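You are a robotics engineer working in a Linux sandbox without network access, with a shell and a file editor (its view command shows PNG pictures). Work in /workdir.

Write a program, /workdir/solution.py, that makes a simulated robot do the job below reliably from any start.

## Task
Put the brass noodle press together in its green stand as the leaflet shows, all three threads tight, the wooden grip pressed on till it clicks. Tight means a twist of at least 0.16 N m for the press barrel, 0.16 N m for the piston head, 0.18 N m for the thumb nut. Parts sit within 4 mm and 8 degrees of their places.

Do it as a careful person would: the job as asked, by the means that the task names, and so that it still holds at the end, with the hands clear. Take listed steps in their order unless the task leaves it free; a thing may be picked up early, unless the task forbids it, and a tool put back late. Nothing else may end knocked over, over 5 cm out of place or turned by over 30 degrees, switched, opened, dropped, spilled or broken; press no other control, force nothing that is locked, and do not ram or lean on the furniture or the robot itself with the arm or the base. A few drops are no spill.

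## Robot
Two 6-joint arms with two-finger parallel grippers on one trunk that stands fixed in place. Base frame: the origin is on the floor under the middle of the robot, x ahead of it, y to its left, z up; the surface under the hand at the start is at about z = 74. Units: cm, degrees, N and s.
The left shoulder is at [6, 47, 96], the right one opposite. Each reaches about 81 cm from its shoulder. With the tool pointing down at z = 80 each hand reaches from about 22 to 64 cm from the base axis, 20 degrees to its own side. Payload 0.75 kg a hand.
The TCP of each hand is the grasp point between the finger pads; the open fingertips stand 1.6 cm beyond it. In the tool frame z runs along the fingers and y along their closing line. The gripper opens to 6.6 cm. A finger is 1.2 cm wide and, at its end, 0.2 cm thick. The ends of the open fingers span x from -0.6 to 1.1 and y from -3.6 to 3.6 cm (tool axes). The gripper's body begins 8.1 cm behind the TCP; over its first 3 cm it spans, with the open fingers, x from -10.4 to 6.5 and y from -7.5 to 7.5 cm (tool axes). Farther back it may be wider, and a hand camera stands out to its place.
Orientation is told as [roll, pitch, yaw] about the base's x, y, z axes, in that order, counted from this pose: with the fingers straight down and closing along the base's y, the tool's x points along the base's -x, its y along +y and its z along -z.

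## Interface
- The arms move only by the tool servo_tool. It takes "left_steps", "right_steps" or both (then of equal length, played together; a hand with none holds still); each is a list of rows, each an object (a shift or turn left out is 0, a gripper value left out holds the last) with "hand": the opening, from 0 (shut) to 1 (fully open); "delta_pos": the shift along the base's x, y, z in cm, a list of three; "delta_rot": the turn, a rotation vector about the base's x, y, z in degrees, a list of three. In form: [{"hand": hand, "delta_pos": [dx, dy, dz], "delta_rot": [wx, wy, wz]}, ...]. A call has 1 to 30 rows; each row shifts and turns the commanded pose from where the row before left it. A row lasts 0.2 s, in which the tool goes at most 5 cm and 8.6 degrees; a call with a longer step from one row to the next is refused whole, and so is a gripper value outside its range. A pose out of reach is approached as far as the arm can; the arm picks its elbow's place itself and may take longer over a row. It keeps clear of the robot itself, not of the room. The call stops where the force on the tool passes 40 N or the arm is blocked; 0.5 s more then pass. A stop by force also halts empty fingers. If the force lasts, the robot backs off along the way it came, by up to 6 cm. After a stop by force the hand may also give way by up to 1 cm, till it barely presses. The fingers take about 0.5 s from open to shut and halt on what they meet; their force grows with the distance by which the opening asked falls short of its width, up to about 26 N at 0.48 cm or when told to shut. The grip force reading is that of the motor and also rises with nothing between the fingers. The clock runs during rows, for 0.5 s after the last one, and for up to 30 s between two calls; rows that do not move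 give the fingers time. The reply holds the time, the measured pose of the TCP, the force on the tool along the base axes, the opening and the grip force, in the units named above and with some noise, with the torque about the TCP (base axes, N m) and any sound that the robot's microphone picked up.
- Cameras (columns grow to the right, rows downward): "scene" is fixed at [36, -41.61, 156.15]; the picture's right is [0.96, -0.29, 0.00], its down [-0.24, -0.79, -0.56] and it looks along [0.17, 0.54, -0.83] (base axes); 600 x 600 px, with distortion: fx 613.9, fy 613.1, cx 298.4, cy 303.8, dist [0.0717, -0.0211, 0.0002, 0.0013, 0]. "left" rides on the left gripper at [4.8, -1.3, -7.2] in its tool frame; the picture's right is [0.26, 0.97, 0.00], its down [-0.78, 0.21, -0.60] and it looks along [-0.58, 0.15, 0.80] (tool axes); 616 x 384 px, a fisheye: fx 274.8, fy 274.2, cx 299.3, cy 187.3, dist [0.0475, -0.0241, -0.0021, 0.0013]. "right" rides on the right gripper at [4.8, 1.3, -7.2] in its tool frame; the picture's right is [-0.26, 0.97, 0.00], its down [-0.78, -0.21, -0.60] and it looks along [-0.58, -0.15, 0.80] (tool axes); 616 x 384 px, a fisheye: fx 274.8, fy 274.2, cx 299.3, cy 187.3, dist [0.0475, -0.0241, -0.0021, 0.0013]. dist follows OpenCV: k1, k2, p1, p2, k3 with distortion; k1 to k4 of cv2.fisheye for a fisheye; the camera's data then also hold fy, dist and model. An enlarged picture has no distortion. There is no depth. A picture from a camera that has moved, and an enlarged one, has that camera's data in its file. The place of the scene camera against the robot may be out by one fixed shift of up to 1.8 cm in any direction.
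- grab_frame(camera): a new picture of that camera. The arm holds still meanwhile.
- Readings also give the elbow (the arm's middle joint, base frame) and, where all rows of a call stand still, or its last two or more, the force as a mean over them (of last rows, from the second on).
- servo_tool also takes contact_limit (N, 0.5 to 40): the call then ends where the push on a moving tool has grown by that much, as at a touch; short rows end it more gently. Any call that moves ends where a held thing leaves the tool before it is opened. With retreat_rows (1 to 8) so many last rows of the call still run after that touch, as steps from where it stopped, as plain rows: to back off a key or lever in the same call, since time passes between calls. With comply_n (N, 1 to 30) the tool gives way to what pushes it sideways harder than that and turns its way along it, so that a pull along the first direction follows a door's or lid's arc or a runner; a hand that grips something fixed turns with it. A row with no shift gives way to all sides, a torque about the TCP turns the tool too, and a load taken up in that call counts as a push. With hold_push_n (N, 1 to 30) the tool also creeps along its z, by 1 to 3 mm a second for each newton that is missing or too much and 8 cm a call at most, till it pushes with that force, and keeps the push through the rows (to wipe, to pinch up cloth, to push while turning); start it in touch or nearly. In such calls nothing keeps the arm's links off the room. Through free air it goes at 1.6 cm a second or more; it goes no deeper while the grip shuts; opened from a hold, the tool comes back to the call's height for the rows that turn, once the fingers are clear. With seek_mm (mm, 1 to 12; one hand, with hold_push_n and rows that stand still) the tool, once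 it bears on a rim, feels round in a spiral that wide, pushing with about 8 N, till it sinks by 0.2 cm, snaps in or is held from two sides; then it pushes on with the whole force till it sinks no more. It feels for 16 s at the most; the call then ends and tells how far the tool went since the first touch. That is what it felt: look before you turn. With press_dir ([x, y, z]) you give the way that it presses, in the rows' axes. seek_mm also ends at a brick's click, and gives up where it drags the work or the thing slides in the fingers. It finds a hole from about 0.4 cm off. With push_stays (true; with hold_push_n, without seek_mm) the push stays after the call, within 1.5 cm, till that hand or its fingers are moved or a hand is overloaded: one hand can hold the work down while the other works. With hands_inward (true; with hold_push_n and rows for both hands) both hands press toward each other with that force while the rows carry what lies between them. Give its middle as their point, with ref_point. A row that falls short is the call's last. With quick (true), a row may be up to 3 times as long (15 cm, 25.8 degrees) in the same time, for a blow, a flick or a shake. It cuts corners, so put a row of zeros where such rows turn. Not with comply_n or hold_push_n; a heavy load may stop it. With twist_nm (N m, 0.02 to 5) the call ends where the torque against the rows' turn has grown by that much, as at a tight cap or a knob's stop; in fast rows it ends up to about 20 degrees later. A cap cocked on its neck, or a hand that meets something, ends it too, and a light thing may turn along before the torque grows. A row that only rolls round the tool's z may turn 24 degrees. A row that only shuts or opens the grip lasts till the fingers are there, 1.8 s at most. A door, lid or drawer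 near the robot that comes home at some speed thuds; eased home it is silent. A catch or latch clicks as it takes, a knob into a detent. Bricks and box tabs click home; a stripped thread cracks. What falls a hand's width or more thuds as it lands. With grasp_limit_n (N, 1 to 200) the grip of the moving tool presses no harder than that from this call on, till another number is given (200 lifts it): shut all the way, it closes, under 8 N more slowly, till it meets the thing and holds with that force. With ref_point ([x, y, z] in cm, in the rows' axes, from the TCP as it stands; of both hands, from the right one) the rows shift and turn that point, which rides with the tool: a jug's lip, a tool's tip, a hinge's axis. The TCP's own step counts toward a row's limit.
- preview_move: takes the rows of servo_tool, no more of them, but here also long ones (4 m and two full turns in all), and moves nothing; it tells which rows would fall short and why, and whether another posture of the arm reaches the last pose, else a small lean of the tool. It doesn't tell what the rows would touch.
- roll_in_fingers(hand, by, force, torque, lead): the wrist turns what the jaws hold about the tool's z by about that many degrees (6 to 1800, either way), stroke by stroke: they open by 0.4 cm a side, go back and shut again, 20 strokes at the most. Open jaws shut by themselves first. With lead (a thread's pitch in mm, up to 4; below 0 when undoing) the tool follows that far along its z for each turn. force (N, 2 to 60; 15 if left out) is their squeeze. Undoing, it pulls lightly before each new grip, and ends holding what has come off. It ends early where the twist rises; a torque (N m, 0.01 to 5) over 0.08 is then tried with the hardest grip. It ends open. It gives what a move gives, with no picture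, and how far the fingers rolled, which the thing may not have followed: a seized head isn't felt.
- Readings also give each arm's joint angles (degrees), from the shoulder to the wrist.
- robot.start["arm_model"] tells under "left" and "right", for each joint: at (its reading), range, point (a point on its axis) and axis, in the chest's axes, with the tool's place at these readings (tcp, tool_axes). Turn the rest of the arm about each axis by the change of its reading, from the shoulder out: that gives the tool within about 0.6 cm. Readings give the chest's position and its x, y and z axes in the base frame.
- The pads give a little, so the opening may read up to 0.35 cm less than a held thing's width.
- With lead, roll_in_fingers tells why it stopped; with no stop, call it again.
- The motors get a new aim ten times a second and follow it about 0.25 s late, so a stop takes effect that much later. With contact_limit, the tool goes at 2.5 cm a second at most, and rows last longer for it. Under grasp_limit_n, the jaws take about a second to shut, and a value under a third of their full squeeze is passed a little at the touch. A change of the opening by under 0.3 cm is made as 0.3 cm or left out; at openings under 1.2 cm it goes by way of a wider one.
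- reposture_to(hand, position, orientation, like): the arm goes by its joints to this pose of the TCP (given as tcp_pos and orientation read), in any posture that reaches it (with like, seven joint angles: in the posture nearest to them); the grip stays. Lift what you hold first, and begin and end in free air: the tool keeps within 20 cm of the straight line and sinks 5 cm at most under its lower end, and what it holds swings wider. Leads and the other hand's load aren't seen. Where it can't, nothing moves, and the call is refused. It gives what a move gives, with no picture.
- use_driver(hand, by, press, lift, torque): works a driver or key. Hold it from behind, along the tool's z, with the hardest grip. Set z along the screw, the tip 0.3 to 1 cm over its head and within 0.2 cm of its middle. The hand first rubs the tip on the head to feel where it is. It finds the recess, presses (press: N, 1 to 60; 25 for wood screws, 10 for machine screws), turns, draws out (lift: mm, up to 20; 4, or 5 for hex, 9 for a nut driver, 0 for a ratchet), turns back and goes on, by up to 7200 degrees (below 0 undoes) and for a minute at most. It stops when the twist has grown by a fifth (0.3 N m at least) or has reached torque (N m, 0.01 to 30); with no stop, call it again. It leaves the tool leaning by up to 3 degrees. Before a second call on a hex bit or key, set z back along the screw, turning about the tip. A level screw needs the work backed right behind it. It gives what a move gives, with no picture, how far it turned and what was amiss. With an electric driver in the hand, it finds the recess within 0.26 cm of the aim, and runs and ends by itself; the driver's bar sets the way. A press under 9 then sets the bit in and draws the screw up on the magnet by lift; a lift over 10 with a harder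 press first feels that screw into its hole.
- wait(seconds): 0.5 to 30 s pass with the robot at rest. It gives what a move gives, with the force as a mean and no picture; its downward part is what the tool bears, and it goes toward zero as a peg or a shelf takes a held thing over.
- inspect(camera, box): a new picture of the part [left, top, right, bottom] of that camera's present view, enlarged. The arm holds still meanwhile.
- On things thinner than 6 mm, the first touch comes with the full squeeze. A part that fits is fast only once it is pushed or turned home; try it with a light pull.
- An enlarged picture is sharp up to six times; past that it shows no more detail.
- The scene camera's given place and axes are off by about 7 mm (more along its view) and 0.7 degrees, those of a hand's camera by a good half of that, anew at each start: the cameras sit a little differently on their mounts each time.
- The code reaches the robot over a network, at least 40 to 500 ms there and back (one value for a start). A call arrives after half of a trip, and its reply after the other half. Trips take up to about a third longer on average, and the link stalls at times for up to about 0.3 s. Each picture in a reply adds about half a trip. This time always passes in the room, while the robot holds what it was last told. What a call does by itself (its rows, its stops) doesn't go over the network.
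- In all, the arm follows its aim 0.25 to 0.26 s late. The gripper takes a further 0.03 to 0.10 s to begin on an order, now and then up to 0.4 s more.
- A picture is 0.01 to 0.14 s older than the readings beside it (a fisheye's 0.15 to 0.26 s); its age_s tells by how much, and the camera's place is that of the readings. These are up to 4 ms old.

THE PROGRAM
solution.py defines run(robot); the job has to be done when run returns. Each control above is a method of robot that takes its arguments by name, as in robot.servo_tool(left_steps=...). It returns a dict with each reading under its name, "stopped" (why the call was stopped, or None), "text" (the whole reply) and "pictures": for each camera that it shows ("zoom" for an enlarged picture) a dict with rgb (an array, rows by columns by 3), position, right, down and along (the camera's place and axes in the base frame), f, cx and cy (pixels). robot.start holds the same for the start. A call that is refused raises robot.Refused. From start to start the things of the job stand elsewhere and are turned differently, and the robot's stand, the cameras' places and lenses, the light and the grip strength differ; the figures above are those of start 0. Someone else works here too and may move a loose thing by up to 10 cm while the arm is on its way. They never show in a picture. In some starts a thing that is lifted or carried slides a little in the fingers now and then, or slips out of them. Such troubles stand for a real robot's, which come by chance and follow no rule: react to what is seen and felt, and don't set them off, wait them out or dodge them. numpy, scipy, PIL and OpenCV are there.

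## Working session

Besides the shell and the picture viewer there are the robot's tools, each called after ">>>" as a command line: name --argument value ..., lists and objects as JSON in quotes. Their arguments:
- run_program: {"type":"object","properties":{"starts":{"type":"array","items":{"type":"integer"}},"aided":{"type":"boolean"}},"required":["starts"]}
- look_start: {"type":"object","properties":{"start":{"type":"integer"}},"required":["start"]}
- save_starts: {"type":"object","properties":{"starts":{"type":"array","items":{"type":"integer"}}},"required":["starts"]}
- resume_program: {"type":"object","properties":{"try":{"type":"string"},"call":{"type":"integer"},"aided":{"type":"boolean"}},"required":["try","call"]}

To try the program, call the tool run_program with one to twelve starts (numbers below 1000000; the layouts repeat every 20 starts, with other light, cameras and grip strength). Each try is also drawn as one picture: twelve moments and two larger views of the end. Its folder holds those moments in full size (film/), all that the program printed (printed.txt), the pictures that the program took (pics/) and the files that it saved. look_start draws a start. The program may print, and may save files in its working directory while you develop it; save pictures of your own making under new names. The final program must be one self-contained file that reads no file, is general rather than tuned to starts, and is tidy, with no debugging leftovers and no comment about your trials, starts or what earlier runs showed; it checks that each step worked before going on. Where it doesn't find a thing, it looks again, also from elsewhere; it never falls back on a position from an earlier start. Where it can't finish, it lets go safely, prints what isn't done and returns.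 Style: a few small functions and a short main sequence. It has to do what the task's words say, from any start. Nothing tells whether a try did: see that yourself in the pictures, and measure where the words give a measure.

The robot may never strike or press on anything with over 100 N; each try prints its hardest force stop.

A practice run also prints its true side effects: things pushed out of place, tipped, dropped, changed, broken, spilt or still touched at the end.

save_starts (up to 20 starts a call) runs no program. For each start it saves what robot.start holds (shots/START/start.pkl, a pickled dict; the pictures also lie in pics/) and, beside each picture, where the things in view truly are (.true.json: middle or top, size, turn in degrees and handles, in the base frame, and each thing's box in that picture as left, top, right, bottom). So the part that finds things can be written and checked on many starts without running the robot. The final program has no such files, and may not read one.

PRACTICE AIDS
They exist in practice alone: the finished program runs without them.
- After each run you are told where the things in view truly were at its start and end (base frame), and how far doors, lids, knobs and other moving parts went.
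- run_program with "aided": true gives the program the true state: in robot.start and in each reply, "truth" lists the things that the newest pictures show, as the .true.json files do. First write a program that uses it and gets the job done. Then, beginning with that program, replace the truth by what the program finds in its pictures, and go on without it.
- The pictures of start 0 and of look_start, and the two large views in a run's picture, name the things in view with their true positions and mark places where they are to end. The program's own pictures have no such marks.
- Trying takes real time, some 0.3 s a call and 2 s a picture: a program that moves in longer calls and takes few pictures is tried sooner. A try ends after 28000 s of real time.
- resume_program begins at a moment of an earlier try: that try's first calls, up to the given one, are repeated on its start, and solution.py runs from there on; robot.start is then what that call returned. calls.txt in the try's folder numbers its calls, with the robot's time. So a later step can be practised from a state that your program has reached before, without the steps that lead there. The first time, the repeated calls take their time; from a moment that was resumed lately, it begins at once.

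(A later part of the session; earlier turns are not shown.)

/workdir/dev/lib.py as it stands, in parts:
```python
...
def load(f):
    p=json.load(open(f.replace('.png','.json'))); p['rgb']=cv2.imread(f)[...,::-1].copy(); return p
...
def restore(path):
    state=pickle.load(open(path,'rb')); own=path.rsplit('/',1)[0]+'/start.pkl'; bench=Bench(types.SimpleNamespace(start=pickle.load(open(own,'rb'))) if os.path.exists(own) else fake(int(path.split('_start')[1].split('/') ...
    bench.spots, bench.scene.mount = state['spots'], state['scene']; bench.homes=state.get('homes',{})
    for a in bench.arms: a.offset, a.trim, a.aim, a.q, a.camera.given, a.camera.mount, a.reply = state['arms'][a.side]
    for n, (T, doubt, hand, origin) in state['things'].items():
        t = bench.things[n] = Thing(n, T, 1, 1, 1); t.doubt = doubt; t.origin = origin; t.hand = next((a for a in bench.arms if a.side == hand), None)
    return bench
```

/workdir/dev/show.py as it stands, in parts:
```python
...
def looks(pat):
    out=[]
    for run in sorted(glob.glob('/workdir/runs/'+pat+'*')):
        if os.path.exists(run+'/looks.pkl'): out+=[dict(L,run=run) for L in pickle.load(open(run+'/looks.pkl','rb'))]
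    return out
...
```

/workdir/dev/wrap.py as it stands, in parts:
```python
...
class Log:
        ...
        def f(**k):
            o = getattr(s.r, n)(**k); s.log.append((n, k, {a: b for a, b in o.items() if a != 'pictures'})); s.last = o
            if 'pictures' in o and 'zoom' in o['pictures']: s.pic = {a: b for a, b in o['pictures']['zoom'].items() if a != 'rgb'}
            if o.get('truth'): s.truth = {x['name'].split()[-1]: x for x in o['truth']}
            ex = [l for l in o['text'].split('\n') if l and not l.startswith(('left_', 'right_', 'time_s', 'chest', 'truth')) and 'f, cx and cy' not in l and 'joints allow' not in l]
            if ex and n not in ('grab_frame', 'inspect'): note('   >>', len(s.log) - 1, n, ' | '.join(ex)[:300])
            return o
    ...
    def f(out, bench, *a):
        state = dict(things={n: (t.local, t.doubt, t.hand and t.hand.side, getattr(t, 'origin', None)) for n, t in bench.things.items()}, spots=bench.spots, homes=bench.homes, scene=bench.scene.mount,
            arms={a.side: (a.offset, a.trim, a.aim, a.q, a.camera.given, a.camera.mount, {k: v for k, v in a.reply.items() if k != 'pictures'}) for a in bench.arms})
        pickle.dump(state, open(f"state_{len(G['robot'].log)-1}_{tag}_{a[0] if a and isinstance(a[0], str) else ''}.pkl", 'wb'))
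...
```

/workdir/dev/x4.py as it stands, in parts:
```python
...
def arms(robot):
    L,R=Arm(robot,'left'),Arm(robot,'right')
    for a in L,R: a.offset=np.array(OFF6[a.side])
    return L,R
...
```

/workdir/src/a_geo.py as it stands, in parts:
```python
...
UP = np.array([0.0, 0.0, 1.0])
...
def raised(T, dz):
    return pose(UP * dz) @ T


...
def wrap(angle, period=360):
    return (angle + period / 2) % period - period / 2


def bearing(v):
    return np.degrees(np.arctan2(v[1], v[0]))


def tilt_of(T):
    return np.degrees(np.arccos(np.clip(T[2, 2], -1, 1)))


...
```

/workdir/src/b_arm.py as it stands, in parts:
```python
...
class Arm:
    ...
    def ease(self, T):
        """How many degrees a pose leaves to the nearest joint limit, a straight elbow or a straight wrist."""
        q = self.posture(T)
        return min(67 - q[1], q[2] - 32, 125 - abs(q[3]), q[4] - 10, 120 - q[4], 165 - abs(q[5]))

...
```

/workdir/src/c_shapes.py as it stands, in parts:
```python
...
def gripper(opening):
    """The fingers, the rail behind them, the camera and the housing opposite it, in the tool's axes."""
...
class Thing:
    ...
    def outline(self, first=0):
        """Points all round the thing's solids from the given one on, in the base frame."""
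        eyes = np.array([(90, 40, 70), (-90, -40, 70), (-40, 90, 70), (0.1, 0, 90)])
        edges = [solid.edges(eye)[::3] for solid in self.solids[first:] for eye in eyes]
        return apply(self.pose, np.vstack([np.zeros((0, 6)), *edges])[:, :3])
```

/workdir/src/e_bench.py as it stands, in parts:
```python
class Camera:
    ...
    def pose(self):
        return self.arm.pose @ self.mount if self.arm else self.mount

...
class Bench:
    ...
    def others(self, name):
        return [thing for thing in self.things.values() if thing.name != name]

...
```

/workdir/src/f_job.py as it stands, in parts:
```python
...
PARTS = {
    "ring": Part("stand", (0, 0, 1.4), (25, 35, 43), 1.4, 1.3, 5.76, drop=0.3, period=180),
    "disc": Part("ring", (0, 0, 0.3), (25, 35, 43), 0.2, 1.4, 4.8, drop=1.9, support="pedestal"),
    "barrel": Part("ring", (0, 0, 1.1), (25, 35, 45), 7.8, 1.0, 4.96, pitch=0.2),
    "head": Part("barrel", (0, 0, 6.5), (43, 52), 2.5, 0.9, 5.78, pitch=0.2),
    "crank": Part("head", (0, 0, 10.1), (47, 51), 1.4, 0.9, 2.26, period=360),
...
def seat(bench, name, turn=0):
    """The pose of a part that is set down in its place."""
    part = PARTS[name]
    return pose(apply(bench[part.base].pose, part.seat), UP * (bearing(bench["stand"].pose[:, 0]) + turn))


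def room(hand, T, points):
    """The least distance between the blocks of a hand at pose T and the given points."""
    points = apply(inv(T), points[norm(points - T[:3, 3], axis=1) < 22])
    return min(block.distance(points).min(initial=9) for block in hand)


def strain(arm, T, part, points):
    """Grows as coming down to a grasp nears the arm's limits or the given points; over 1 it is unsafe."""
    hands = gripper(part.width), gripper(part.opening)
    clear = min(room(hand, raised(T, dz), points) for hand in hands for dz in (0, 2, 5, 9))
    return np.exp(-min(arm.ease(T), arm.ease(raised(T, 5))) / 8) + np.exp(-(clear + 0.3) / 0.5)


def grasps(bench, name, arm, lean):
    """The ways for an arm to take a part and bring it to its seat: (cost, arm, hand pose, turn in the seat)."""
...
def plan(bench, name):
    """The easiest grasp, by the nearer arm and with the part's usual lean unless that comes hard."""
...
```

View /tmp/m.png

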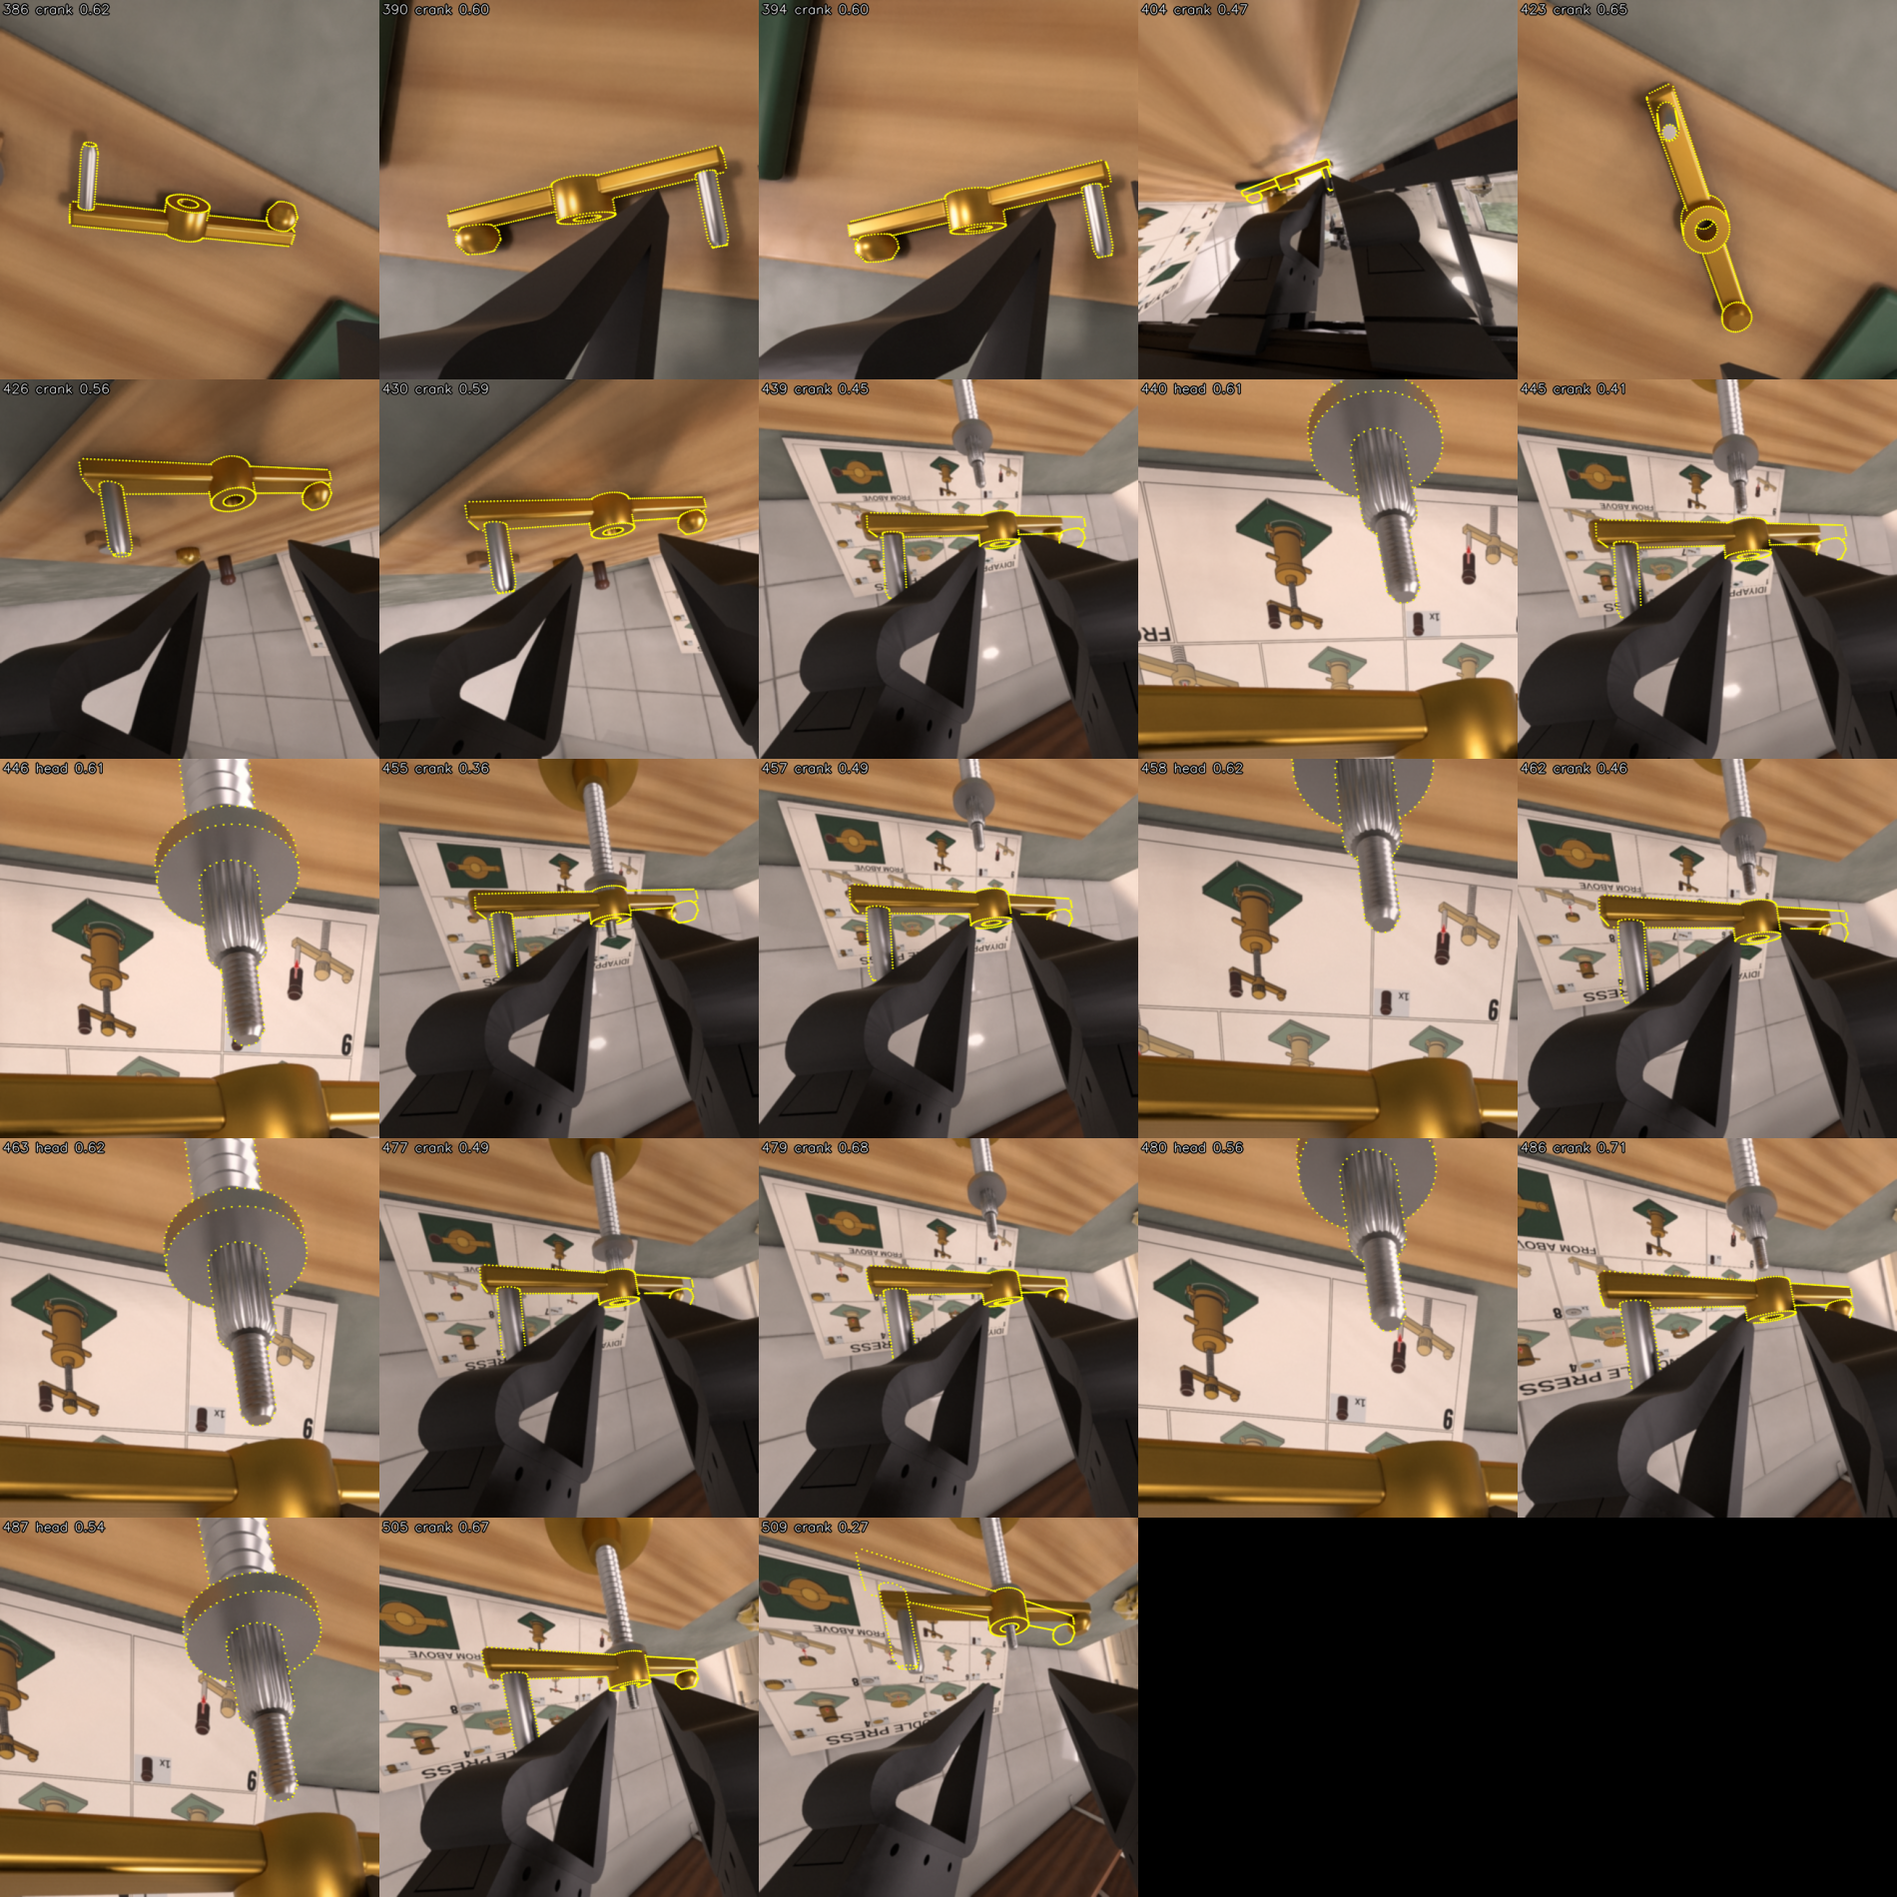

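```bash
cd /workdir; cat > /tmp/t.py <<'E'
import pickle,sys
log=pickle.load(open(sys.argv[1]+'/log.pkl','rb')); a,b=int(sys.argv[3]),int(sys.argv[4]); names=sys.argv[2].split(',')
for i,(n,k,o) in enumerate(log):
    if a<=i<=b:
        t={x['name'].split()[-1]:x for x in o.get('truth',[])}
        s='right' if 'right_steps' in k else 'left'
        print(i,n,*[(m,t[m]['centre'],t[m]['yaw'],t[m]['tilt']) for m in names if m in t], o.get(s+'_tcp_pos'),o.get(s+'_orientation'),o.get(s+'_opening'),o.get(s+'_force'))
E
python3 /tmp/t.py runs/049_start20 crank,head 484 512; for r in runs/049_start*; do echo $r; grep -A28 "^place \['', 'crank'" $r/notes.txt | grep "crank\|lower\|grip " | tail -6 | cut -c1-200; done
```

```text
484 servo_tool ('crank', [51.0, 3.9, 98.4], -91.0, 2) ('head', [51.2, 4.0, 89.2], -65.0, 0) [50.39, 3.86, 98.76] [-3.8, -52.2, 47.8] 2.24 [2.8, 2.7, 3.2]
485 servo_tool ('crank', [51.1, 3.9, 98.2], -91.0, 2) ('head', [51.2, 4.0, 89.2], -65.0, 0) [50.5, 3.91, 98.62] [-3.8, -52.2, 47.8] 2.24 [2.0, 3.3, 3.2]
486 inspect ('crank', [51.1, 3.9, 98.2], -91.0, 2) ('head', [51.2, 4.0, 89.2], -65.0, 0) None None None None
487 inspect ('crank', [51.1, 3.9, 98.2], -91.0, 2) ('head', [51.2, 4.0, 89.2], -65.0, 0) None None None None
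488 servo_tool ('crank', [51.4, 3.8, 99.5], -90.0, 0) ('head', [51.2, 4.0, 89.2], -65.0, 0) [50.8, 3.8, 99.88] [-3.0, -50.3, 47.2] 2.24 [-12.9, -14.8, -5.0]
489 servo_tool ('crank', [51.4, 4.2, 99.3], -90.0, 1) ('head', [51.2, 4.0, 89.2], -65.0, 0) [50.81, 4.16, 99.7] [-3.9, -51.1, 48.1] 2.24 [1.2, 2.1, 3.9]
490 servo_tool ('crank', [51.2, 3.8, 98.4], -91.0, 1) ('head', [51.2, 4.0, 89.2], -65.0, 0) [50.61, 3.82, 98.76] [-3.9, -51.1, 47.9] 2.24 [1.4, 2.9, 3.2]
491 servo_tool ('crank', [50.9, 4.1, 98.3], -90.0, 1) ('head', [51.2, 4.0, 89.2], -65.0, 0) [50.3, 4.05, 98.74] [-3.7, -50.9, 47.9] 2.24 [0.7, -0.2, 1.9]
492 servo_tool ('crank', [51.3, 4.0, 98.0], -91.0, 2) ('head', [51.2, 4.0, 89.2], -65.0, 0) [50.68, 3.96, 98.8] [-3.7, -51.0, 48.0] 2.22 [1.8, 2.8, 2.6]
493 servo_tool ('crank', [51.3, 3.9, 98.1], -91.0, 2) ('head', [51.2, 4.0, 89.2], -65.0, 0) [50.67, 3.86, 98.85] [-3.7, -51.1, 47.8] 2.22 [1.4, 1.7, 3.7]
494 servo_tool ('crank', [51.0, 4.1, 97.9], -91.0, 2) ('head', [51.2, 4.0, 89.2], -65.0, 0) [50.38, 4.06, 98.69] [-3.7, -51.0, 48.0] 2.22 [1.9, 2.9, 3.6]
495 servo_tool ('crank', [51.3, 4.1, 98.0], -91.0, 2) ('head', [51.2, 4.0, 89.2], -65.0, 0) [50.65, 4.09, 98.74] [-3.7, -51.0, 48.0] 2.22 [2.9, 2.5, 3.6]
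496 servo_tool ('crank', [51.3, 4.0, 97.3], -91.0, 2) ('head', [51.2, 4.0, 89.2], -65.0, 0) [50.63, 3.98, 98.06] [-3.7, -51.0, 47.9] 2.22 [1.8, 3.0, 3.7]
497 servo_tool ('crank', [51.2, 4.0, 96.6], -91.0, 2) ('head', [51.2, 4.0, 89.2], -65.0, 0) [50.63, 3.96, 97.39] [-3.6, -50.9, 47.9] 2.22 [0.3, 0.5, 3.0]
498 servo_tool ('crank', [51.2, 3.9, 96.0], -91.0, 2) ('head', [51.2, 4.0, 89.2], -65.0, 0) [50.61, 3.88, 96.79] [-3.7, -51.1, 47.9] 2.22 [2.2, 1.6, 3.2]
499 servo_tool ('crank', [51.2, 4.0, 95.5], -91.0, 1) ('head', [51.2, 4.0, 89.2], -65.0, 0) [50.61, 3.94, 96.24] [-3.5, -51.4, 47.7] 2.22 [2.2, 2.6, 4.3]
500 servo_tool ('crank', [51.2, 3.9, 94.8], -91.0, 1) ('head', [51.2, 3.9, 89.2], -65.0, 0) [50.51, 3.9, 95.63] [-3.4, -51.5, 47.6] 2.22 [2.3, 3.9, 2.6]
501 servo_tool ('crank', [51.2, 4.0, 94.7], -91.0, 1) ('head', [51.2, 4.0, 89.2], -65.0, 0) [50.54, 3.96, 95.44] [-3.4, -51.7, 47.7] 2.22 [1.1, 1.4, 4.9]
502 servo_tool ('crank', [51.3, 4.0, 94.7], -91.0, 1) ('head', [51.2, 4.0, 89.2], -65.0, 0) [50.58, 4.0, 95.43] [-3.5, -52.0, 47.8] 2.22 [1.9, 3.4, 6.9]
503 servo_tool ('crank', [51.3, 4.0, 94.7], -91.0, 1) ('head', [51.3, 4.0, 89.2], -65.0, 0) [50.63, 4.04, 95.42] [-3.5, -52.2, 47.7] 2.22 [1.0, 0.7, 6.8]
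504 servo_tool ('crank', [51.2, 4.0, 94.7], -91.0, 1) ('head', [51.2, 4.0, 89.2], -65.0, 0) [50.6, 4.01, 95.42] [-3.2, -51.9, 47.3] 2.22 [-5.8, -6.1, 2.6]
505 inspect ('crank', [51.2, 4.0, 94.7], -91.0, 1) ('head', [51.2, 4.0, 89.2], -65.0, 0) None None None None
506 servo_tool ('crank', [51.2, 4.0, 94.7], -73.0, 0) ('head', [51.2, 4.0, 89.2], -65.0, 0) [50.59, 4.02, 95.42] [-3.2, -51.9, 47.3] 3.72 [-0.9, -0.2, 0.6]
507 servo_tool ('crank', [51.2, 4.0, 94.7], -73.0, 0) ('head', [51.2, 4.0, 89.2], -65.0, 0) [50.77, 4.01, 98.43] [-3.8, -52.0, 47.5] 3.72 [-1.1, -0.4, -7.0]
508 inspect ('crank', [51.2, 4.0, 94.7], -73.0, 0) ('head', [51.2, 4.0, 89.2], -65.0, 0) None None None None
509 inspect ('crank', [51.2, 4.0, 94.7], -73.0, 0) ('head', [51.2, 4.0, 89.2], -65.0, 0) None None None None
510 servo_tool ('crank', [51.2, 4.0, 94.7], -73.0, 0) ('head', [51.2, 4.0, 89.2], -65.0, 0) [42.42, -29.24, 100.5] [-2.2, -9.9, 28.1] 3.72 [7.2, 5.2, 0.6]
511 inspect ('crank', [51.2, 4.0, 94.7], -73.0, 0) ('head', [51.2, 4.0, 89.2], -65.0, 0) None None None None
512 servo_tool ('crank', [51.2, 4.0, 94.7], -73.0, 0) ('head', [51.2, 4.0, 89.2], -65.0, 0) [42.33, -28.81, 100.17] [-2.3, -8.5, 28.5] 3.72 [-8.6, -5.7, -3.8]
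runs/049_start20
    lower right calls 472-476 miss [-0.17 -0.05 -1.48] F [-5.6 -5.   1.4]
  look 477 right crank held True m=0.49 moved [ 0.05 -0.01 -0.03 -1.51  1.21 -2.85] sd [0.01 0.02 0.01] ERR [-0.13 -0.04  0.53  7.17  0.85  4.  ]
set_down ['', 'crank', 0] call 478 t=1244.5
  look 479 right crank held True m=0.68 moved [ 0.1  -0.02 -0.06 -2.85  1.32 -6.2 ] sd [0.01 0.02 0.01] ERR [-0.01  0.    0.07  1.17  4.03  4.  ]
  look 486 right crank held True m=0.71 moved [-0.    0.01  0.02 -0.17  0.14 -0.1 ] sd [0.01 0.02 0.01] ERR [0.   0.09 0.1  0.92 2.06 2.  ]
    lower right calls 496-504 miss [-0.11 -0.04 -0.37] F [-5.8 -6.1  2.6]
runs/049_start21
  look 462 right crank held True m=0.59 moved [-0.06 -0.05  0.03  0.01  0.11  0.11] sd [0.01 0.01 0.01] ERR [-0.1   0.38  0.41  0.22  0.76  2.  ]
    grip right calls 463-463 3.76 -> 3.72 TRUE [51.2, 4.1, 94.7] yaw -90.0 tilt 0
  look 465 right crank  True m=0.62 moved [-0.04 -0.06  0.02 -0.56 -0.04  0.46] sd [0.02 0.01 0.01] ERR [-0.17  0.37  0.31  0.45  1.03  0.  ]
    grip left calls 496-496 6.6 -> 6.57 TRUE [47.2, -24.0, 75.8] yaw -90.0 tilt 0
    grip right calls 497-497 5.220000000000001 -> 5.22 TRUE [47.2, -24.0, 75.8] yaw -90.0 tilt 0
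    grip right calls 498-498 6.6 -> 6.6 TRUE [47.2, -24.0, 75.8] yaw -90.0 tilt 0
runs/049_start22
  look 405 right crank held True m=0.63 moved [-0.05 -0.04  0.02  0.02 -0.03  0.08] sd [0.01 0.01 0.01] ERR [0.03 0.11 0.19 0.06 1.99 2.  ]
    grip right calls 406-406 3.76 -> 3.72 TRUE [51.2, 4.1, 94.7] yaw -90.0 tilt 0
  look 408 right crank  True m=0.67 moved [ 0.02 -0.04  0.04  0.02  0.24  0.02] sd [0.01 0.01 0.01] ERR [-0.    0.01  0.08  0.02  0.28  0.  ]
    grip right calls 413-413 4.36 -> 4.32 TRUE [47.1, -24.0, 75.8] yaw -90.0 tilt 0
    lower right calls 420-424 miss [-0.12 -0.11 -0.  ] F [-3.6 -1.5  5.2]
    grip right calls 425-425 0 -> 2.03 TRUE [47.1, -23.9, 75.9] yaw -89.0 tilt 4
runs/049_start23
  look 396 right crank held True m=0.62 moved [ 0.03  0.   -0.02 -0.04 -0.09  0.17] sd [0.01 0.01 0.01] ERR [-0.05  0.16  0.26  0.5   0.98  1.  ]
    grip right calls 397-397 3.76 -> 3.71 TRUE [51.2, 4.0, 94.7] yaw -91.0 tilt 0
  look 399 right crank  True m=0.60 moved [ 0.02 -0.01  0.01  0.    0.24 -0.55] sd [0.01 0.01 0.01] ERR [-0.01  0.14  0.12  0.45  0.29  0.  ]
    grip right calls 404-404 4.36 -> 4.32 TRUE [47.2, -24.0, 75.8] yaw -90.0 tilt 0
    lower right calls 410-414 miss [-0.11  0.1  -0.03] F [-4.5 -5.9  5.2]
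    grip right calls 415-415 0 -> 2.04 TRUE [47.2, -24.3, 75.9] yaw -89.0 tilt 5
runs/049_start24
runs/049_start25
  look 441 right crank held True m=0.62 moved [-0.05 -0.04 -0.44 -2.4   0.66  2.7 ] sd [0.01 0.01 0.01] ERR [-0.1   0.41  0.4  -0.03  1.1   0.  ]
    grip right calls 442-442 3.76 -> 3.72 TRUE [51.2, 4.2, 94.7] yaw -87.0 tilt 0
  look 444 right crank  True m=0.66 moved [-0.01  0.04  0.03 -0.69  0.29  3.08] sd [0.01 0.01 0.01] ERR [-0.19  0.39  0.45  0.08  0.92  0.  ]
    grip right calls 449-449 4.36 -> 4.32 TRUE [47.2, -23.9, 75.8] yaw -90.0 tilt 0
    lower right calls 456-461 miss [-0.26 -0.16  0.01] F [-1.4 -1.3  5.1]
    grip right calls 462-462 0 -> 2.06 TRUE [47.2, -24.0, 75.9] yaw -90.0 tilt 2
runs/049_start26
  look 391 right crank held True m=0.63 moved [ 0.    0.   -0.03 -0.04 -0.06  0.04] sd [0.01 0.01 0.01] ERR [-0.09  0.08  0.17  0.14  1.19  2.  ]
    grip right calls 392-392 3.76 -> 3.72 TRUE [51.2, 4.1, 94.7] yaw -90.0 tilt 0
  look 394 right crank  True m=0.66 moved [-0.01 -0.02  0.01 -0.05  0.3   0.08] sd [0.01 0.01 0.01] ERR [-0.08  0.1   0.08  0.07  0.46  0.  ]
    grip right calls 399-399 4.36 -> 4.32 TRUE [47.2, -24.0, 75.8] yaw -90.0 tilt 0
    lower right calls 406-410 miss [ 0.   -0.08  0.03] F [-3.8 -3.4  5.5]
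    grip right calls 411-411 0 -> 2.07 TRUE [47.2, -24.0, 75.9] yaw -90.0 tilt 3
runs/049_start27
  look 436 right crank held True m=0.62 moved [-0.02 -0.04 -0.02 -0.17  0.15  0.2 ] sd [0.01 0.01 0.01] ERR [-0.11  0.08  0.23 -0.12  1.61  2.  ]
    grip right calls 437-437 3.76 -> 3.72 TRUE [51.2, 3.8, 94.7] yaw -89.0 tilt 0
  look 439 right crank  True m=0.64 moved [ 0.02  0.02 -0.01  0.03  0.48  0.78] sd [0.01 0.01 0.01] ERR [-0.04  0.1   0.12 -0.22  0.22  0.  ]
    grip right calls 444-444 4.36 -> 4.32 TRUE [47.2, -24.1, 75.8] yaw -90.0 tilt 0
    lower right calls 454-457 miss [-0.05  0.   -0.05] F [-5.7 -4.   5.5]
    grip right calls 458-458 0 -> 2.01 TRUE [47.2, -23.9, 75.9] yaw -88.0 tilt 6
runs/049_start28
  look 437 right crank held True m=0.66 moved [ 0.02 -0.03 -0.02 -0.05  0.18  0.25] sd [0.01 0.01 0.01] ERR [-0.08  0.17  0.07  0.55  0.36  1.  ]
    grip right calls 438-438 3.76 -> 3.71 TRUE [51.2, 3.9, 94.7] yaw -89.0 tilt 0
  look 440 right crank  True m=0.66 moved [ 0.02 -0.04  0.02 -0.    0.15  0.65] sd [0.02 0.01 0.01] ERR [-0.12  0.1   0.06 -0.35  0.61  0.  ]
    grip right calls 445-445 4.36 -> 4.32 TRUE [47.1, -24.0, 75.8] yaw -90.0 tilt 0
    lower right calls 452-456 miss [-0.03  0.03  0.02] F [-6.1 -4.1  5.4]
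    grip right calls 457-457 0 -> 2.03 TRUE [47.2, -24.0, 75.9] yaw -89.0 tilt 3
runs/049_start29
  look 384 right crank held True m=0.50 moved [-0.04 -0.02 -0.05 -0.13 -0.13  0.05] sd [0.01 0.01 0.01] ERR [-0.09  0.14  0.12  0.04  0.89  1.  ]
    grip right calls 385-385 3.76 -> 3.73 TRUE [51.2, 3.9, 94.7] yaw -89.0 tilt 0
  look 387 right crank  True m=0.54 moved [-0.01 -0.04 -0.01 -0.09  0.44  0.74] sd [0.01 0.   0.01] ERR [-0.16  0.07  0.11 -0.26  0.23  0.  ]
    grip right calls 392-392 4.36 -> 4.33 TRUE [47.2, -24.1, 75.8] yaw -90.0 tilt 0
    lower right calls 399-403 miss [-0.11 -0.09 -0.03] F [-3.5 -2.5  7.2]
    grip right calls 404-404 0 -> 1.95 TRUE [46.9, -23.9, 75.9] yaw -76.0 tilt 3
runs/049_start30
  look 388 right crank held True m=0.60 moved [ 0.02 -0.04 -0.01 -0.25  0.27 -0.09] sd [0.01 0.01 0.01] ERR [-0.1   0.06  0.21  0.27  1.39  2.  ]
    grip right calls 389-389 3.76 -> 3.72 TRUE [51.2, 4.0, 94.7] yaw -89.0 tilt 0
  look 391 right crank  True m=0.63 moved [-0.01  0.    0.02 -0.19  0.29  1.12] sd [0.01 0.   0.01] ERR [-0.21  0.05  0.1   0.12  0.29  0.  ]
    grip right calls 396-396 4.36 -> 4.32 TRUE [47.1, -24.0, 75.8] yaw -90.0 tilt 0
    lower right calls 403-406 miss [ 0.04  0.05 -0.05] F [-4.6 -3.8  5.4]
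    grip right calls 407-407 0 -> 2.04 TRUE [47.1, -24.0, 75.9] yaw -90.0 tilt 1
runs/049_start31
  look 433 right crank held True m=0.63 moved [ 0.03 -0.   -0.01  0.02 -0.09  0.19] sd [0.01 0.01 0.01] ERR [ 0.01  0.03  0.24 -0.12  1.11  2.  ]
    grip right calls 434-434 3.76 -> 3.72 TRUE [51.2, 4.0, 94.7] yaw -90.0 tilt 0
  look 436 right crank  True m=0.61 moved [ 0.02 -0.03  0.01 -0.16  0.23 -0.08] sd [0.01 0.01 0.01] ERR [-0.09  0.07  0.14 -0.08  0.46  0.  ]
    grip right calls 441-441 4.36 -> 4.33 TRUE [47.1, -24.0, 75.8] yaw -90.0 tilt 0
    lower right calls 448-452 miss [-0.02  0.01  0.03] F [-4.3 -3.5  6.4]
    grip right calls 453-453 0 -> 2.07 TRUE [47.1, -24.1, 75.9] yaw -90.0 tilt 1
```

```bash
cd /workdir; grep -h -A1 "^plan \['', 'crank'" runs/049_start*/notes.txt | grep "   plan"; cat > /tmp/t2.py <<'E'
exec(open('/workdir/dev/lib.py').read())
b=restore('runs/049_start20/state_415_back_crank.pkl'); name='crank'; part=PARTS[name]
L=[l for l in pickle.load(open('runs/049_start20/looks.pkl','rb')) if l['call']==423][0]
for P in (L['T'], b.homes['crank']):
  b[name].pose=P; thing=b[name]; print(P[:3,3],bearing(P[:,0]))
  points, own = np.vstack([other.outline() for other in b.others(name)]), thing.outline(1)
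  for arm in b.arms[::-1]:
    for lean in part.leans:
        opts=sorted(grasps(b,name,arm,lean),key=lambda o:o[0])[:4]
        for c,_,T,turn in opts:
            print(arm.side,lean,round(c,2),'heading',round(bearing(T[:,2])),'rel',round(wrap(bearing(T[:,2])-bearing(P[:,0])-90)),'own',round(min(room(h,T,own) for h in (gripper(part.width),gripper(part.opening))),2),'others',round(min(room(h,T,points) for h in (gripper(part.width),gripper(part.opening))),2),'ease',round(arm.ease(T)))
E
python3 /tmp/t2.py
```

```text
   plan right heading 95 turn 0
   plan right heading -15 turn 0
   plan right heading 94 turn 0
   plan right heading 95 turn 0
   plan right heading 95 turn 0
   plan right heading 95 turn 0
   plan right heading 94 turn 0
   plan right heading 94 turn 0
   plan right heading 94 turn 0
   plan right heading 99 turn 0
   plan right heading 95 turn 0
   plan right heading 94 turn 0
   plan right heading 94 turn 0
[ 46.62 -12.95  74.71] -133.27473619498724
right 47 1.28 heading -15 rel 28 own -0.18 others 4.78 ease 21
right 47 1.32 heading -20 rel 23 own -0.18 others 4.11 ease 19
right 47 1.47 heading -25 rel 18 own -0.17 others 3.41 ease 17
right 47 1.53 heading -10 rel 33 own -0.34 others 5.51 ease 22
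right 51 1.23 heading -15 rel 28 own -0.18 others 4.59 ease 20
right 51 1.27 heading -20 rel 23 own -0.18 others 3.88 ease 18
right 51 1.33 heading -25 rel 18 own -0.17 others 3.26 ease 16
right 51 1.57 heading -30 rel 13 own -0.22 others 2.56 ease 14
left 47 2.02 heading -51 rel -8 own -0.18 others 2.33 ease 1
left 47 2.03 heading -46 rel -3 own -0.13 others 2.3 ease 0
left 47 2.04 heading -56 rel -13 own -0.21 others 2.3 ease 1
left 47 2.16 heading -61 rel -18 own -0.25 others 1.81 ease 1
left 51 1.88 heading -51 rel -8 own -0.17 others 1.96 ease 2
left 51 1.92 heading -46 rel -3 own -0.16 others 1.95 ease 1
left 51 2.05 heading -56 rel -13 own -0.21 others 1.96 ease 1
left 51 2.06 heading -61 rel -18 own -0.24 others 1.81 ease 2
[ 47.18 -12.84  74.72] -77.59885885766896
right 47 1.2 heading 90 rel 77 own 0.0 others 1.2 ease 22
right 47 1.31 heading 95 rel 82 own 0.28 others 1.2 ease 20
right 47 1.72 heading 85 rel 72 own -0.4 others 1.14 ease 23
right 47 2.92 heading 80 rel 67 own -0.75 others 1.03 ease 25
right 51 0.94 heading 95 rel 82 own 0.29 others 0.72 ease 19
right 51 1.05 heading 90 rel 77 own -0.0 others 0.72 ease 21
right 51 1.32 heading 100 rel 87 own 0.36 others 0.66 ease 17
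right 51 1.71 heading 85 rel 72 own -0.42 others 0.67 ease 22
left 47 1.7 heading -60 rel -73 own 0.18 others 1.33 ease 0
left 47 1.73 heading -65 rel -78 own 0.26 others 0.39 ease -1
left 47 1.73 heading -55 rel -68 own 0.14 others 2.18 ease 0
left 47 1.86 heading -50 rel -63 own 0.07 others 2.34 ease 0
left 51 1.56 heading -65 rel -78 own 0.26 others 0.39 ease 1
left 51 1.58 heading -60 rel -73 own 0.16 others 1.33 ease 1
left 51 1.64 heading -55 rel -68 own 0.09 others 1.97 ease 2
left 51 1.77 heading -50 rel -63 own 0.05 others 1.96 ease 1
```

```bash
cd /workdir; cat > /tmp/t2.py <<'E'
exec(open('/workdir/dev/lib.py').read())
def clear(T,part,points): return round(min(room(h,raised(T,dz),points) for h in (gripper(part.width),gripper(part.opening)) for dz in (0,2,5,9)),2)
for run in ('049_start22','049_start30','049_start28'):
  prev=glob.glob(f'runs/{run}/state_*_survey_.pkl')[0]
  LL=pickle.load(open(f'runs/{run}/looks.pkl','rb'))
  for name,part in PARTS.items():
    done=sorted(glob.glob(f'runs/{run}/state_*_{name}.pkl'),key=lambda f:int(f.split('state_')[1].split('_')[0]))[-1]
    b=restore(done); b[name].pose=b.homes[name]; thing=b[name]
    arm,T,turn=plan(b,name)
    points, own = np.vstack([other.outline() for other in b.others(name)]), thing.outline(1)
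    S=raised(seat(b,name,turn),part.drop)@inv(thing.pose)@T
    print(run,name,arm.side,'lean',round(180-tilt_of(T)),'heading',round(bearing(T[:,2])),'own',clear(T,part,own),'others',clear(T,part,points),'seat',clear(S,part,points),'ease',round(arm.ease(T)),round(arm.ease(S)),'cost',round(strain(arm,T,part,np.vstack([points,own])),2),round(strain(arm,S,part,points),2))
b=restore('runs/049_start20/state_415_back_crank.pkl'); name='crank'; part=PARTS[name]; thing=b[name]; arm=b.arms[1]
points = np.vstack([other.outline() for other in b.others(name)])
for yaw in range(-180,180,15):
    P=thing.pose=pose(b.homes['crank'][:3,3],UP*yaw); own=thing.outline(1); row=[]
    for a in b.arms:
        c,_,T,turn=min((o for lean in part.leans for o in grasps(b,name,a,lean)),key=lambda o:o[0]+9*(clear(o[2],part,own)<-0.1 if o[0]<4 else 1))
        row+=[a.side,round(c,2),'rel',round(wrap(bearing(T[:,2])-yaw-90)),'own',clear(T,part,own),'others',clear(T,part,points),'ease',round(a.ease(T))]
    print(yaw,*row)
E
python3 /tmp/t2.py
```

```text
049_start22 ring left lean 25 heading -68 own 1.78 others 3.47 seat 0.27 ease 19 14 cost 0.11 0.49
049_start22 disc left lean 25 heading 44 own 9.0 others 0.86 seat 0.26 ease 32 19 cost 0.11 0.42
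049_start22 barrel left lean 25 heading -23 own 9.0 others 8.34 seat 5.31 ease 27 24 cost 0.04 0.05
049_start22 head right lean 43 heading 6 own 9.0 others 3.22 seat 0.31 ease 14 18 cost 0.18 0.39
049_start22 crank right lean 51 heading 95 own 0.29 others 0.24 seat 0.31 ease 20 22 cost 0.42 0.42
049_start22 washer right lean 47 heading -11 own 9.0 others 0.4 seat 0.17 ease 24 26 cost 0.3 0.47
049_start22 nut right lean 43 heading 70 own 9.0 others 2.15 seat 0.64 ease 24 25 cost 0.06 0.28
049_start22 grip right lean 43 heading 52 own 9.0 others 4.45 seat 0.56 ease 18 31 cost 0.1 0.2
049_start30 ring left lean 25 heading -67 own 1.78 others 3.57 seat 0.27 ease 20 13 cost 0.1 0.52
049_start30 disc left lean 25 heading 44 own 9.0 others 0.86 seat 0.27 ease 33 18 cost 0.11 0.43
049_start30 barrel left lean 25 heading -22 own 9.0 others 8.33 seat 5.3 ease 26 23 cost 0.04 0.06
049_start30 head right lean 43 heading 11 own 9.0 others 3.08 seat 0.32 ease 13 18 cost 0.19 0.4
049_start30 crank right lean 51 heading 94 own 0.28 others 0.44 seat 0.29 ease 19 20 cost 0.4 0.5
049_start30 washer right lean 47 heading -11 own 9.0 others 0.4 seat 0.2 ease 26 25 cost 0.29 0.49
049_start30 nut right lean 43 heading 65 own 9.0 others 1.76 seat 0.67 ease 24 22 cost 0.06 0.34
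049_start30 grip right lean 43 heading 52 own 9.0 others 4.56 seat 0.56 ease 17 29 cost 0.12 0.21
049_start28 ring left lean 25 heading -67 own 1.78 others 3.38 seat 0.27 ease 20 14 cost 0.1 0.5
049_start28 disc left lean 25 heading -86 own 9.0 others 0.86 seat 0.26 ease 33 18 cost 0.11 0.42
049_start28 barrel left lean 25 heading -23 own 9.0 others 8.33 seat 5.3 ease 26 23 cost 0.04 0.05
049_start28 head right lean 43 heading 11 own 9.0 others 3.34 seat 0.32 ease 13 18 cost 0.19 0.4
049_start28 crank right lean 51 heading 94 own 0.28 others 0.67 seat 0.28 ease 19 20 cost 0.4 0.49
049_start28 washer right lean 47 heading -11 own 9.0 others 0.4 seat 0.18 ease 26 26 cost 0.28 0.48
049_start28 nut right lean 43 heading 70 own 9.0 others 2.06 seat 0.64 ease 23 23 cost 0.07 0.34
049_start28 grip right lean 43 heading -8 own 9.0 others 4.84 seat 0.56 ease 17 32 cost 0.12 0.21
-180 left 4.19 rel 20 own -0.17 others -0.4 ease -2 right 0.87 rel 80 own 0.19 others 4.94 ease 21
-165 left 2.21 rel 15 own -0.21 others 1.33 ease 1 right 0.84 rel 80 own 0.19 others 6.55 ease 25
-150 left 1.92 rel 0 own -0.15 others 1.33 ease 1 right 1.38 rel 80 own 0.19 others 5.24 ease 7
-135 left 1.92 rel -5 own -0.16 others 1.96 ease 1 right 1.24 rel 30 own -0.18 others 4.21 ease 19
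-120 left 2.11 rel -25 own -0.23 others 1.97 ease 2 right 2.52 rel 90 own 0.38 others 2.37 ease -2
-105 left 2.24 rel -50 own -0.07 others 0.39 ease -1 right 0.93 rel 85 own 0.32 others 0.72 ease 18
-90 left 1.82 rel -65 own 0.07 others 0.39 ease 1 right 0.85 rel 80 own 0.19 others 0.56 ease 24
-75 left 1.54 rel -80 own 0.3 others 0.39 ease 1 right 0.89 rel 80 own 0.19 others 0.72 ease 19
-60 left 1.4 rel -90 own 0.41 others 1.33 ease 1 right 0.99 rel 80 own 0.19 others 0.49 ease 13
-45 left 1.46 rel -95 own 0.37 others 1.96 ease 1 right 1.28 rel 80 own 0.19 others 1.32 ease 6
-30 left 1.75 rel -100 own 0.28 others 1.94 ease 0 right 2.25 rel 80 own 0.19 others 1.74 ease -2
-15 left 2.58 rel -105 own 0.19 others 2.17 ease -4 right 1.29 rel 25 own -0.18 others 0.66 ease 17
0 left 7.59 rel -110 own 0.1 others 3.44 ease -14 right 1.41 rel 20 own -0.19 others 0.49 ease 13
15 left 10.62 rel -155 own -0.17 others 1.96 ease 1 right 1.7 rel 20 own -0.19 others 1.32 ease 6
30 left 10.54 rel 180 own -0.11 others 1.33 ease 1 right 2.46 rel 15 own -0.21 others 1.23 ease -1
45 left 10.61 rel 180 own -0.11 others 1.94 ease 1 right 5.81 rel 10 own -0.24 others 1.54 ease -7
60 left 10.67 rel 160 own -0.2 others 1.96 ease 1 right 9.4 rel -80 own 0.3 others 0.98 ease 19
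75 left 10.82 rel 150 own -0.25 others 1.94 ease 1 right 9.29 rel -90 own 0.41 others 0.47 ease 25
90 left 11.61 rel 150 own -0.25 others 2.17 ease -4 right 9.3 rel -90 own 0.42 others 1.2 ease 22
105 left 10.24 rel 100 own 0.26 others 0.39 ease 1 right 9.36 rel -95 own 0.38 others 1.14 ease 19
120 left 10.07 rel 95 own 0.41 others 1.97 ease 2 right 3.06 rel 90 own 0.38 others 1.36 ease -5
135 left 10.14 rel 85 own 0.32 others 1.96 ease 1 right 1.54 rel 85 own 0.32 others 1.95 ease 3
150 left 10.44 rel 80 own 0.17 others 1.94 ease 0 right 1.08 rel 85 own 0.32 others 1.89 ease 11
165 left 7.34 rel 20 own -0.17 others -0.62 ease -11 right 0.94 rel 80 own 0.19 others 2.85 ease 15
```

```bash
cd /workdir; grep -n "" runs/049_start24/notes.txt | sed -n 44,110p | cut -c1-230; python3 dev/show.py 049_start24 96 140 4 450
```

```text
44:  look 60 left stand  True m=0.50 moved [-0.03  0.02 -0.01 -0.    0.21  0.02] sd [0.01 0.01 0.01] ERR [ 0.  0. -0.  0.  0.  0.]
45:    settle left calls 61-63 miss [ 0.01  0.1  -0.02] rot [ 0.04 -0.52  0.36]
46:  look 64 left ring held True m=0.55 moved [ 0.1   0.08 -0.05  0.03 -0.03  0.15] sd [0.01 0.   0.01] ERR [-0.01 -0.02  0.09 -0.22  0.27  1.  ]
47:  look 65 left stand  True m=0.52 moved [ 0.02  0.01  0.01  0.12  0.05 -0.04] sd [0.01 0.01 0.01] ERR [0. 0. 0. 0. 0. 0.]
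48:    settle left calls 66-68 miss [0.04 0.01 0.03] rot [ 0.2  -0.36  0.19]
49:    lower left calls 69-71 miss [ 0.13 -0.01  0.08] F [-7.3  4.8  1.9]
50:  look 72 left ring held True m=0.62 moved [ 0.15  0.08 -0.04  0.1   0.05  0.12] sd [0.01 0.   0.01] ERR [ 0.02 -0.01  0.08  0.17  0.31  0.  ]
51:   seated True
52:    grip left calls 73-73 6.6 -> 6.59 TRUE [51.1, 4.1, 77.0] yaw -90.0 tilt 0
53:  look 75 left ring  True m=0.62 moved [0.03 0.09 0.06 0.14 0.07 0.21] sd [0.01 0.   0.01] ERR [ 0.03 -0.01  0.06  0.21  0.2   0.  ]
54:fit ['', 'disc'] call 75 t=None
55:locate ['', 'disc'] call 75 t=None
56:  look 77 left disc  True m=0.57 moved [ 0.1  -0.25  0.46 -0.03 -0.03 -0.  ] sd [0.01 0.01 0.04] ERR [-0.07 -0.04 -0.1   0.    0.34  0.  ]
57:plan ['', 'disc'] call 79 t=None
58:   plan left heading 44 turn 5
59:take ['', 'disc', '', 'left', ''] call 79 t=None
60:    grip left calls 80-80 6.6 -> 6.59 TRUE [48.1, 31.0, 76.0] yaw -90.0 tilt 0
61:  look 82 left disc  True m=0.58 moved [ 0.02 -0.02  0.04  0.14  0.09  0.01] sd [0.01 0.01 0.02] ERR [-0.05 -0.06 -0.06  0.    0.24  0.  ]
62:    settle left calls 83-85 miss [ 0.07 -0.07  0.05] rot [ 0.16 -0.2   0.26]
63:  look 86 left disc  True m=0.64 moved [-0.02 -0.01  0.02  0.08  0.04  0.  ] sd [0.01 0.01 0.01] ERR [-0.07 -0.07 -0.05  0.    0.22  0.  ]
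64:    settle left calls 87-86 miss [0.1  0.   0.16] rot [ 0.19 -0.21  0.2 ]
65:    lower left calls 87-90 miss [ 0.24 -0.29  0.22] F [-6.7  3.7  4.7]
66:    grip left calls 91-91 0 -> 4.65 TRUE [47.9, 31.2, 76.0] yaw -89.0 tilt 0
67:place ['', 'disc', 5] call 91 t=251.5
68:set_down ['', 'disc', 5] call 92 t=258.8
69:  look 93 left disc held True m=0.64 moved [ 0.3   0.19  0.03  0.2  -0.27  0.05] sd [0.01 0.02 0.02] ERR [-0.05  0.02  0.02  0.    0.49  0.  ]
70:  look 94 left ring  True m=0.59 moved [-0.06 -0.03 -0.03  0.06  0.22  0.02] sd [0.01 0.01 0.01] ERR [-0.03 -0.04  0.03  0.23  0.09  0.  ]
71:    settle left calls 95-98 miss [0.01 0.08 0.15] rot [ 0.04 -0.36  0.6 ]
72:  look 99 left disc held True m=0.75 moved [ 0.02  0.09 -0.09  0.05  0.12  0.07] sd [0.01 0.01 0.01] ERR [-0.03 -0.03 -0.01  0.    0.24  0.  ]
73:  look 100 left ring  True m=0.62 moved [ 0.    0.01 -0.02 -0.07  0.14 -0.  ] sd [0.01 0.01 0.01] ERR [-0.03 -0.03  0.01  0.23  0.16  0.  ]
74:    settle left calls 101-102 miss [-0.02  0.01  0.03] rot [-0.   -0.36  0.76]
75:    settle left calls 103-104 miss [-0.01  0.04 -0.  ] rot [-0.08 -0.44  0.55]
76:  look 105 left disc held True m=0.79 moved [ 0.04  0.08 -0.08 -0.05  0.07 -0.03] sd [0.01 0.02 0.02] ERR [0.01 0.01 0.03 0.   0.26 0.  ]
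77:   seated True
78:    grip left calls 106-106 6.3 -> 6.36 TRUE [51.1, 4.1, 76.7] yaw -176.0 tilt 0
79:  look 109 left disc  False m=0.12 moved [ 0.88 -0.47  0.52  0.77 -1.65 -0.02] sd [0.03 0.03 0.05] ERR [ 0.85 -0.5   0.54  0.    2.02  0.  ]
80:place TROUBLE the disc is not in its place call 109
81:fit TROUBLE the disc is not in its place call 109
82:let_go [''] call 109 t=None
83:    grip left calls 110-110 6.6 -> 6.36 TRUE [51.1, 4.1, 76.7] yaw -176.0 tilt 0
84:    grip left calls 112-112 6.6 -> 6.36 TRUE [51.1, 4.1, 76.7] yaw -176.0 tilt 0
85:    grip right calls 113-113 6.6 -> 6.59 TRUE [51.1, 4.1, 76.7] yaw -176.0 tilt 0
86:fit ['', 'disc'] call 113 t=307.0
87:locate ['', 'disc'] call 113 t=307.0
88:search_round ['', 'disc'] call 113 t=307.0
89:   search True [50.59  3.71 77.47] tilt 15 dir -175 TRUE [51.1, 4.1, 76.7] yaw -176.0 tilt 0
90:  look 121 left disc  True m=0.42 moved [-0.27  0.62  1.3   0.08  0.11  0.44] sd [0.02 0.02 0.06] ERR [-0.45  0.65  2.27  0.   15.31  0.  ]
91:push_flat ['', 'disc'] call 121 t=None
92:    grip left calls 123-123 0 -> 0.0 TRUE [51.1, 4.1, 76.7] yaw -176.0 tilt 0
93:    settle left calls 125-126 miss [0.05 0.08 0.02] rot [ 0.01 -0.    0.03]
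94:    lower left calls 127-129 miss [ 0.14 -0.07 -0.  ] F [-4.4  3.5  3.2]
95:    grip left calls 132-132 6.6 -> 6.59 TRUE [51.1, 4.1, 76.7] yaw -176.0 tilt 0
96:locate ['', 'disc'] call 132 t=366.9
97:search_round ['', 'disc'] call 132 t=366.9
98:   search True [50.33  4.02 77.96] tilt 1 dir 149 TRUE [51.1, 4.1, 76.7] yaw -176.0 tilt 0
99:  look 140 left disc  True m=0.41 moved [-1.04  0.89  2.86 -0.33 -0.15 -0.2 ] sd [0.01 0.02 0.05] ERR [-1.49  1.22  4.32  0.    2.07  0.  ]
100:plan ['', 'disc'] call 140 t=None
101:   plan left heading -44 turn 90
102:take ['', 'disc', '', 'left', ''] call 140 t=None
103:    grip left calls 141-141 6.6 -> 6.59 TRUE [51.1, 4.1, 76.7] yaw -176.0 tilt 0
104:  look 144 left disc  True m=0.51 moved [-0.25 -0.17 -0.77 -1.12 -0.68 -0.65] sd [0.01 0.01 0.03] ERR [-1.73  1.05  3.55  0.    3.32  0.  ]
105:    settle left calls 145-147 miss [ 0.01 -0.04  0.03] rot [ 0.02 -0.74  0.3 ]
106:  look 149 left disc  True m=0.55 moved [ 0.29 -0.21 -0.86  1.5   1.47  0.16] sd [0.01 0.01 0.02] ERR [-1.44  0.84  2.69  0.    1.22  0.  ]
107:    settle left calls 150-150 miss [-0.1  -0.01 -0.07] rot [ 0.01 -0.46  0.39]
108:    lower left calls 151-154 miss [-0.04 -0.2   0.06] F [-2.3  2.7  2.8]
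109:    grip left calls 155-155 0 -> 0.0 TRUE [51.1, 4.1, 76.7] yaw -176.0 tilt 0
110:take TROUBLE the fingers missed the disc call 155
```

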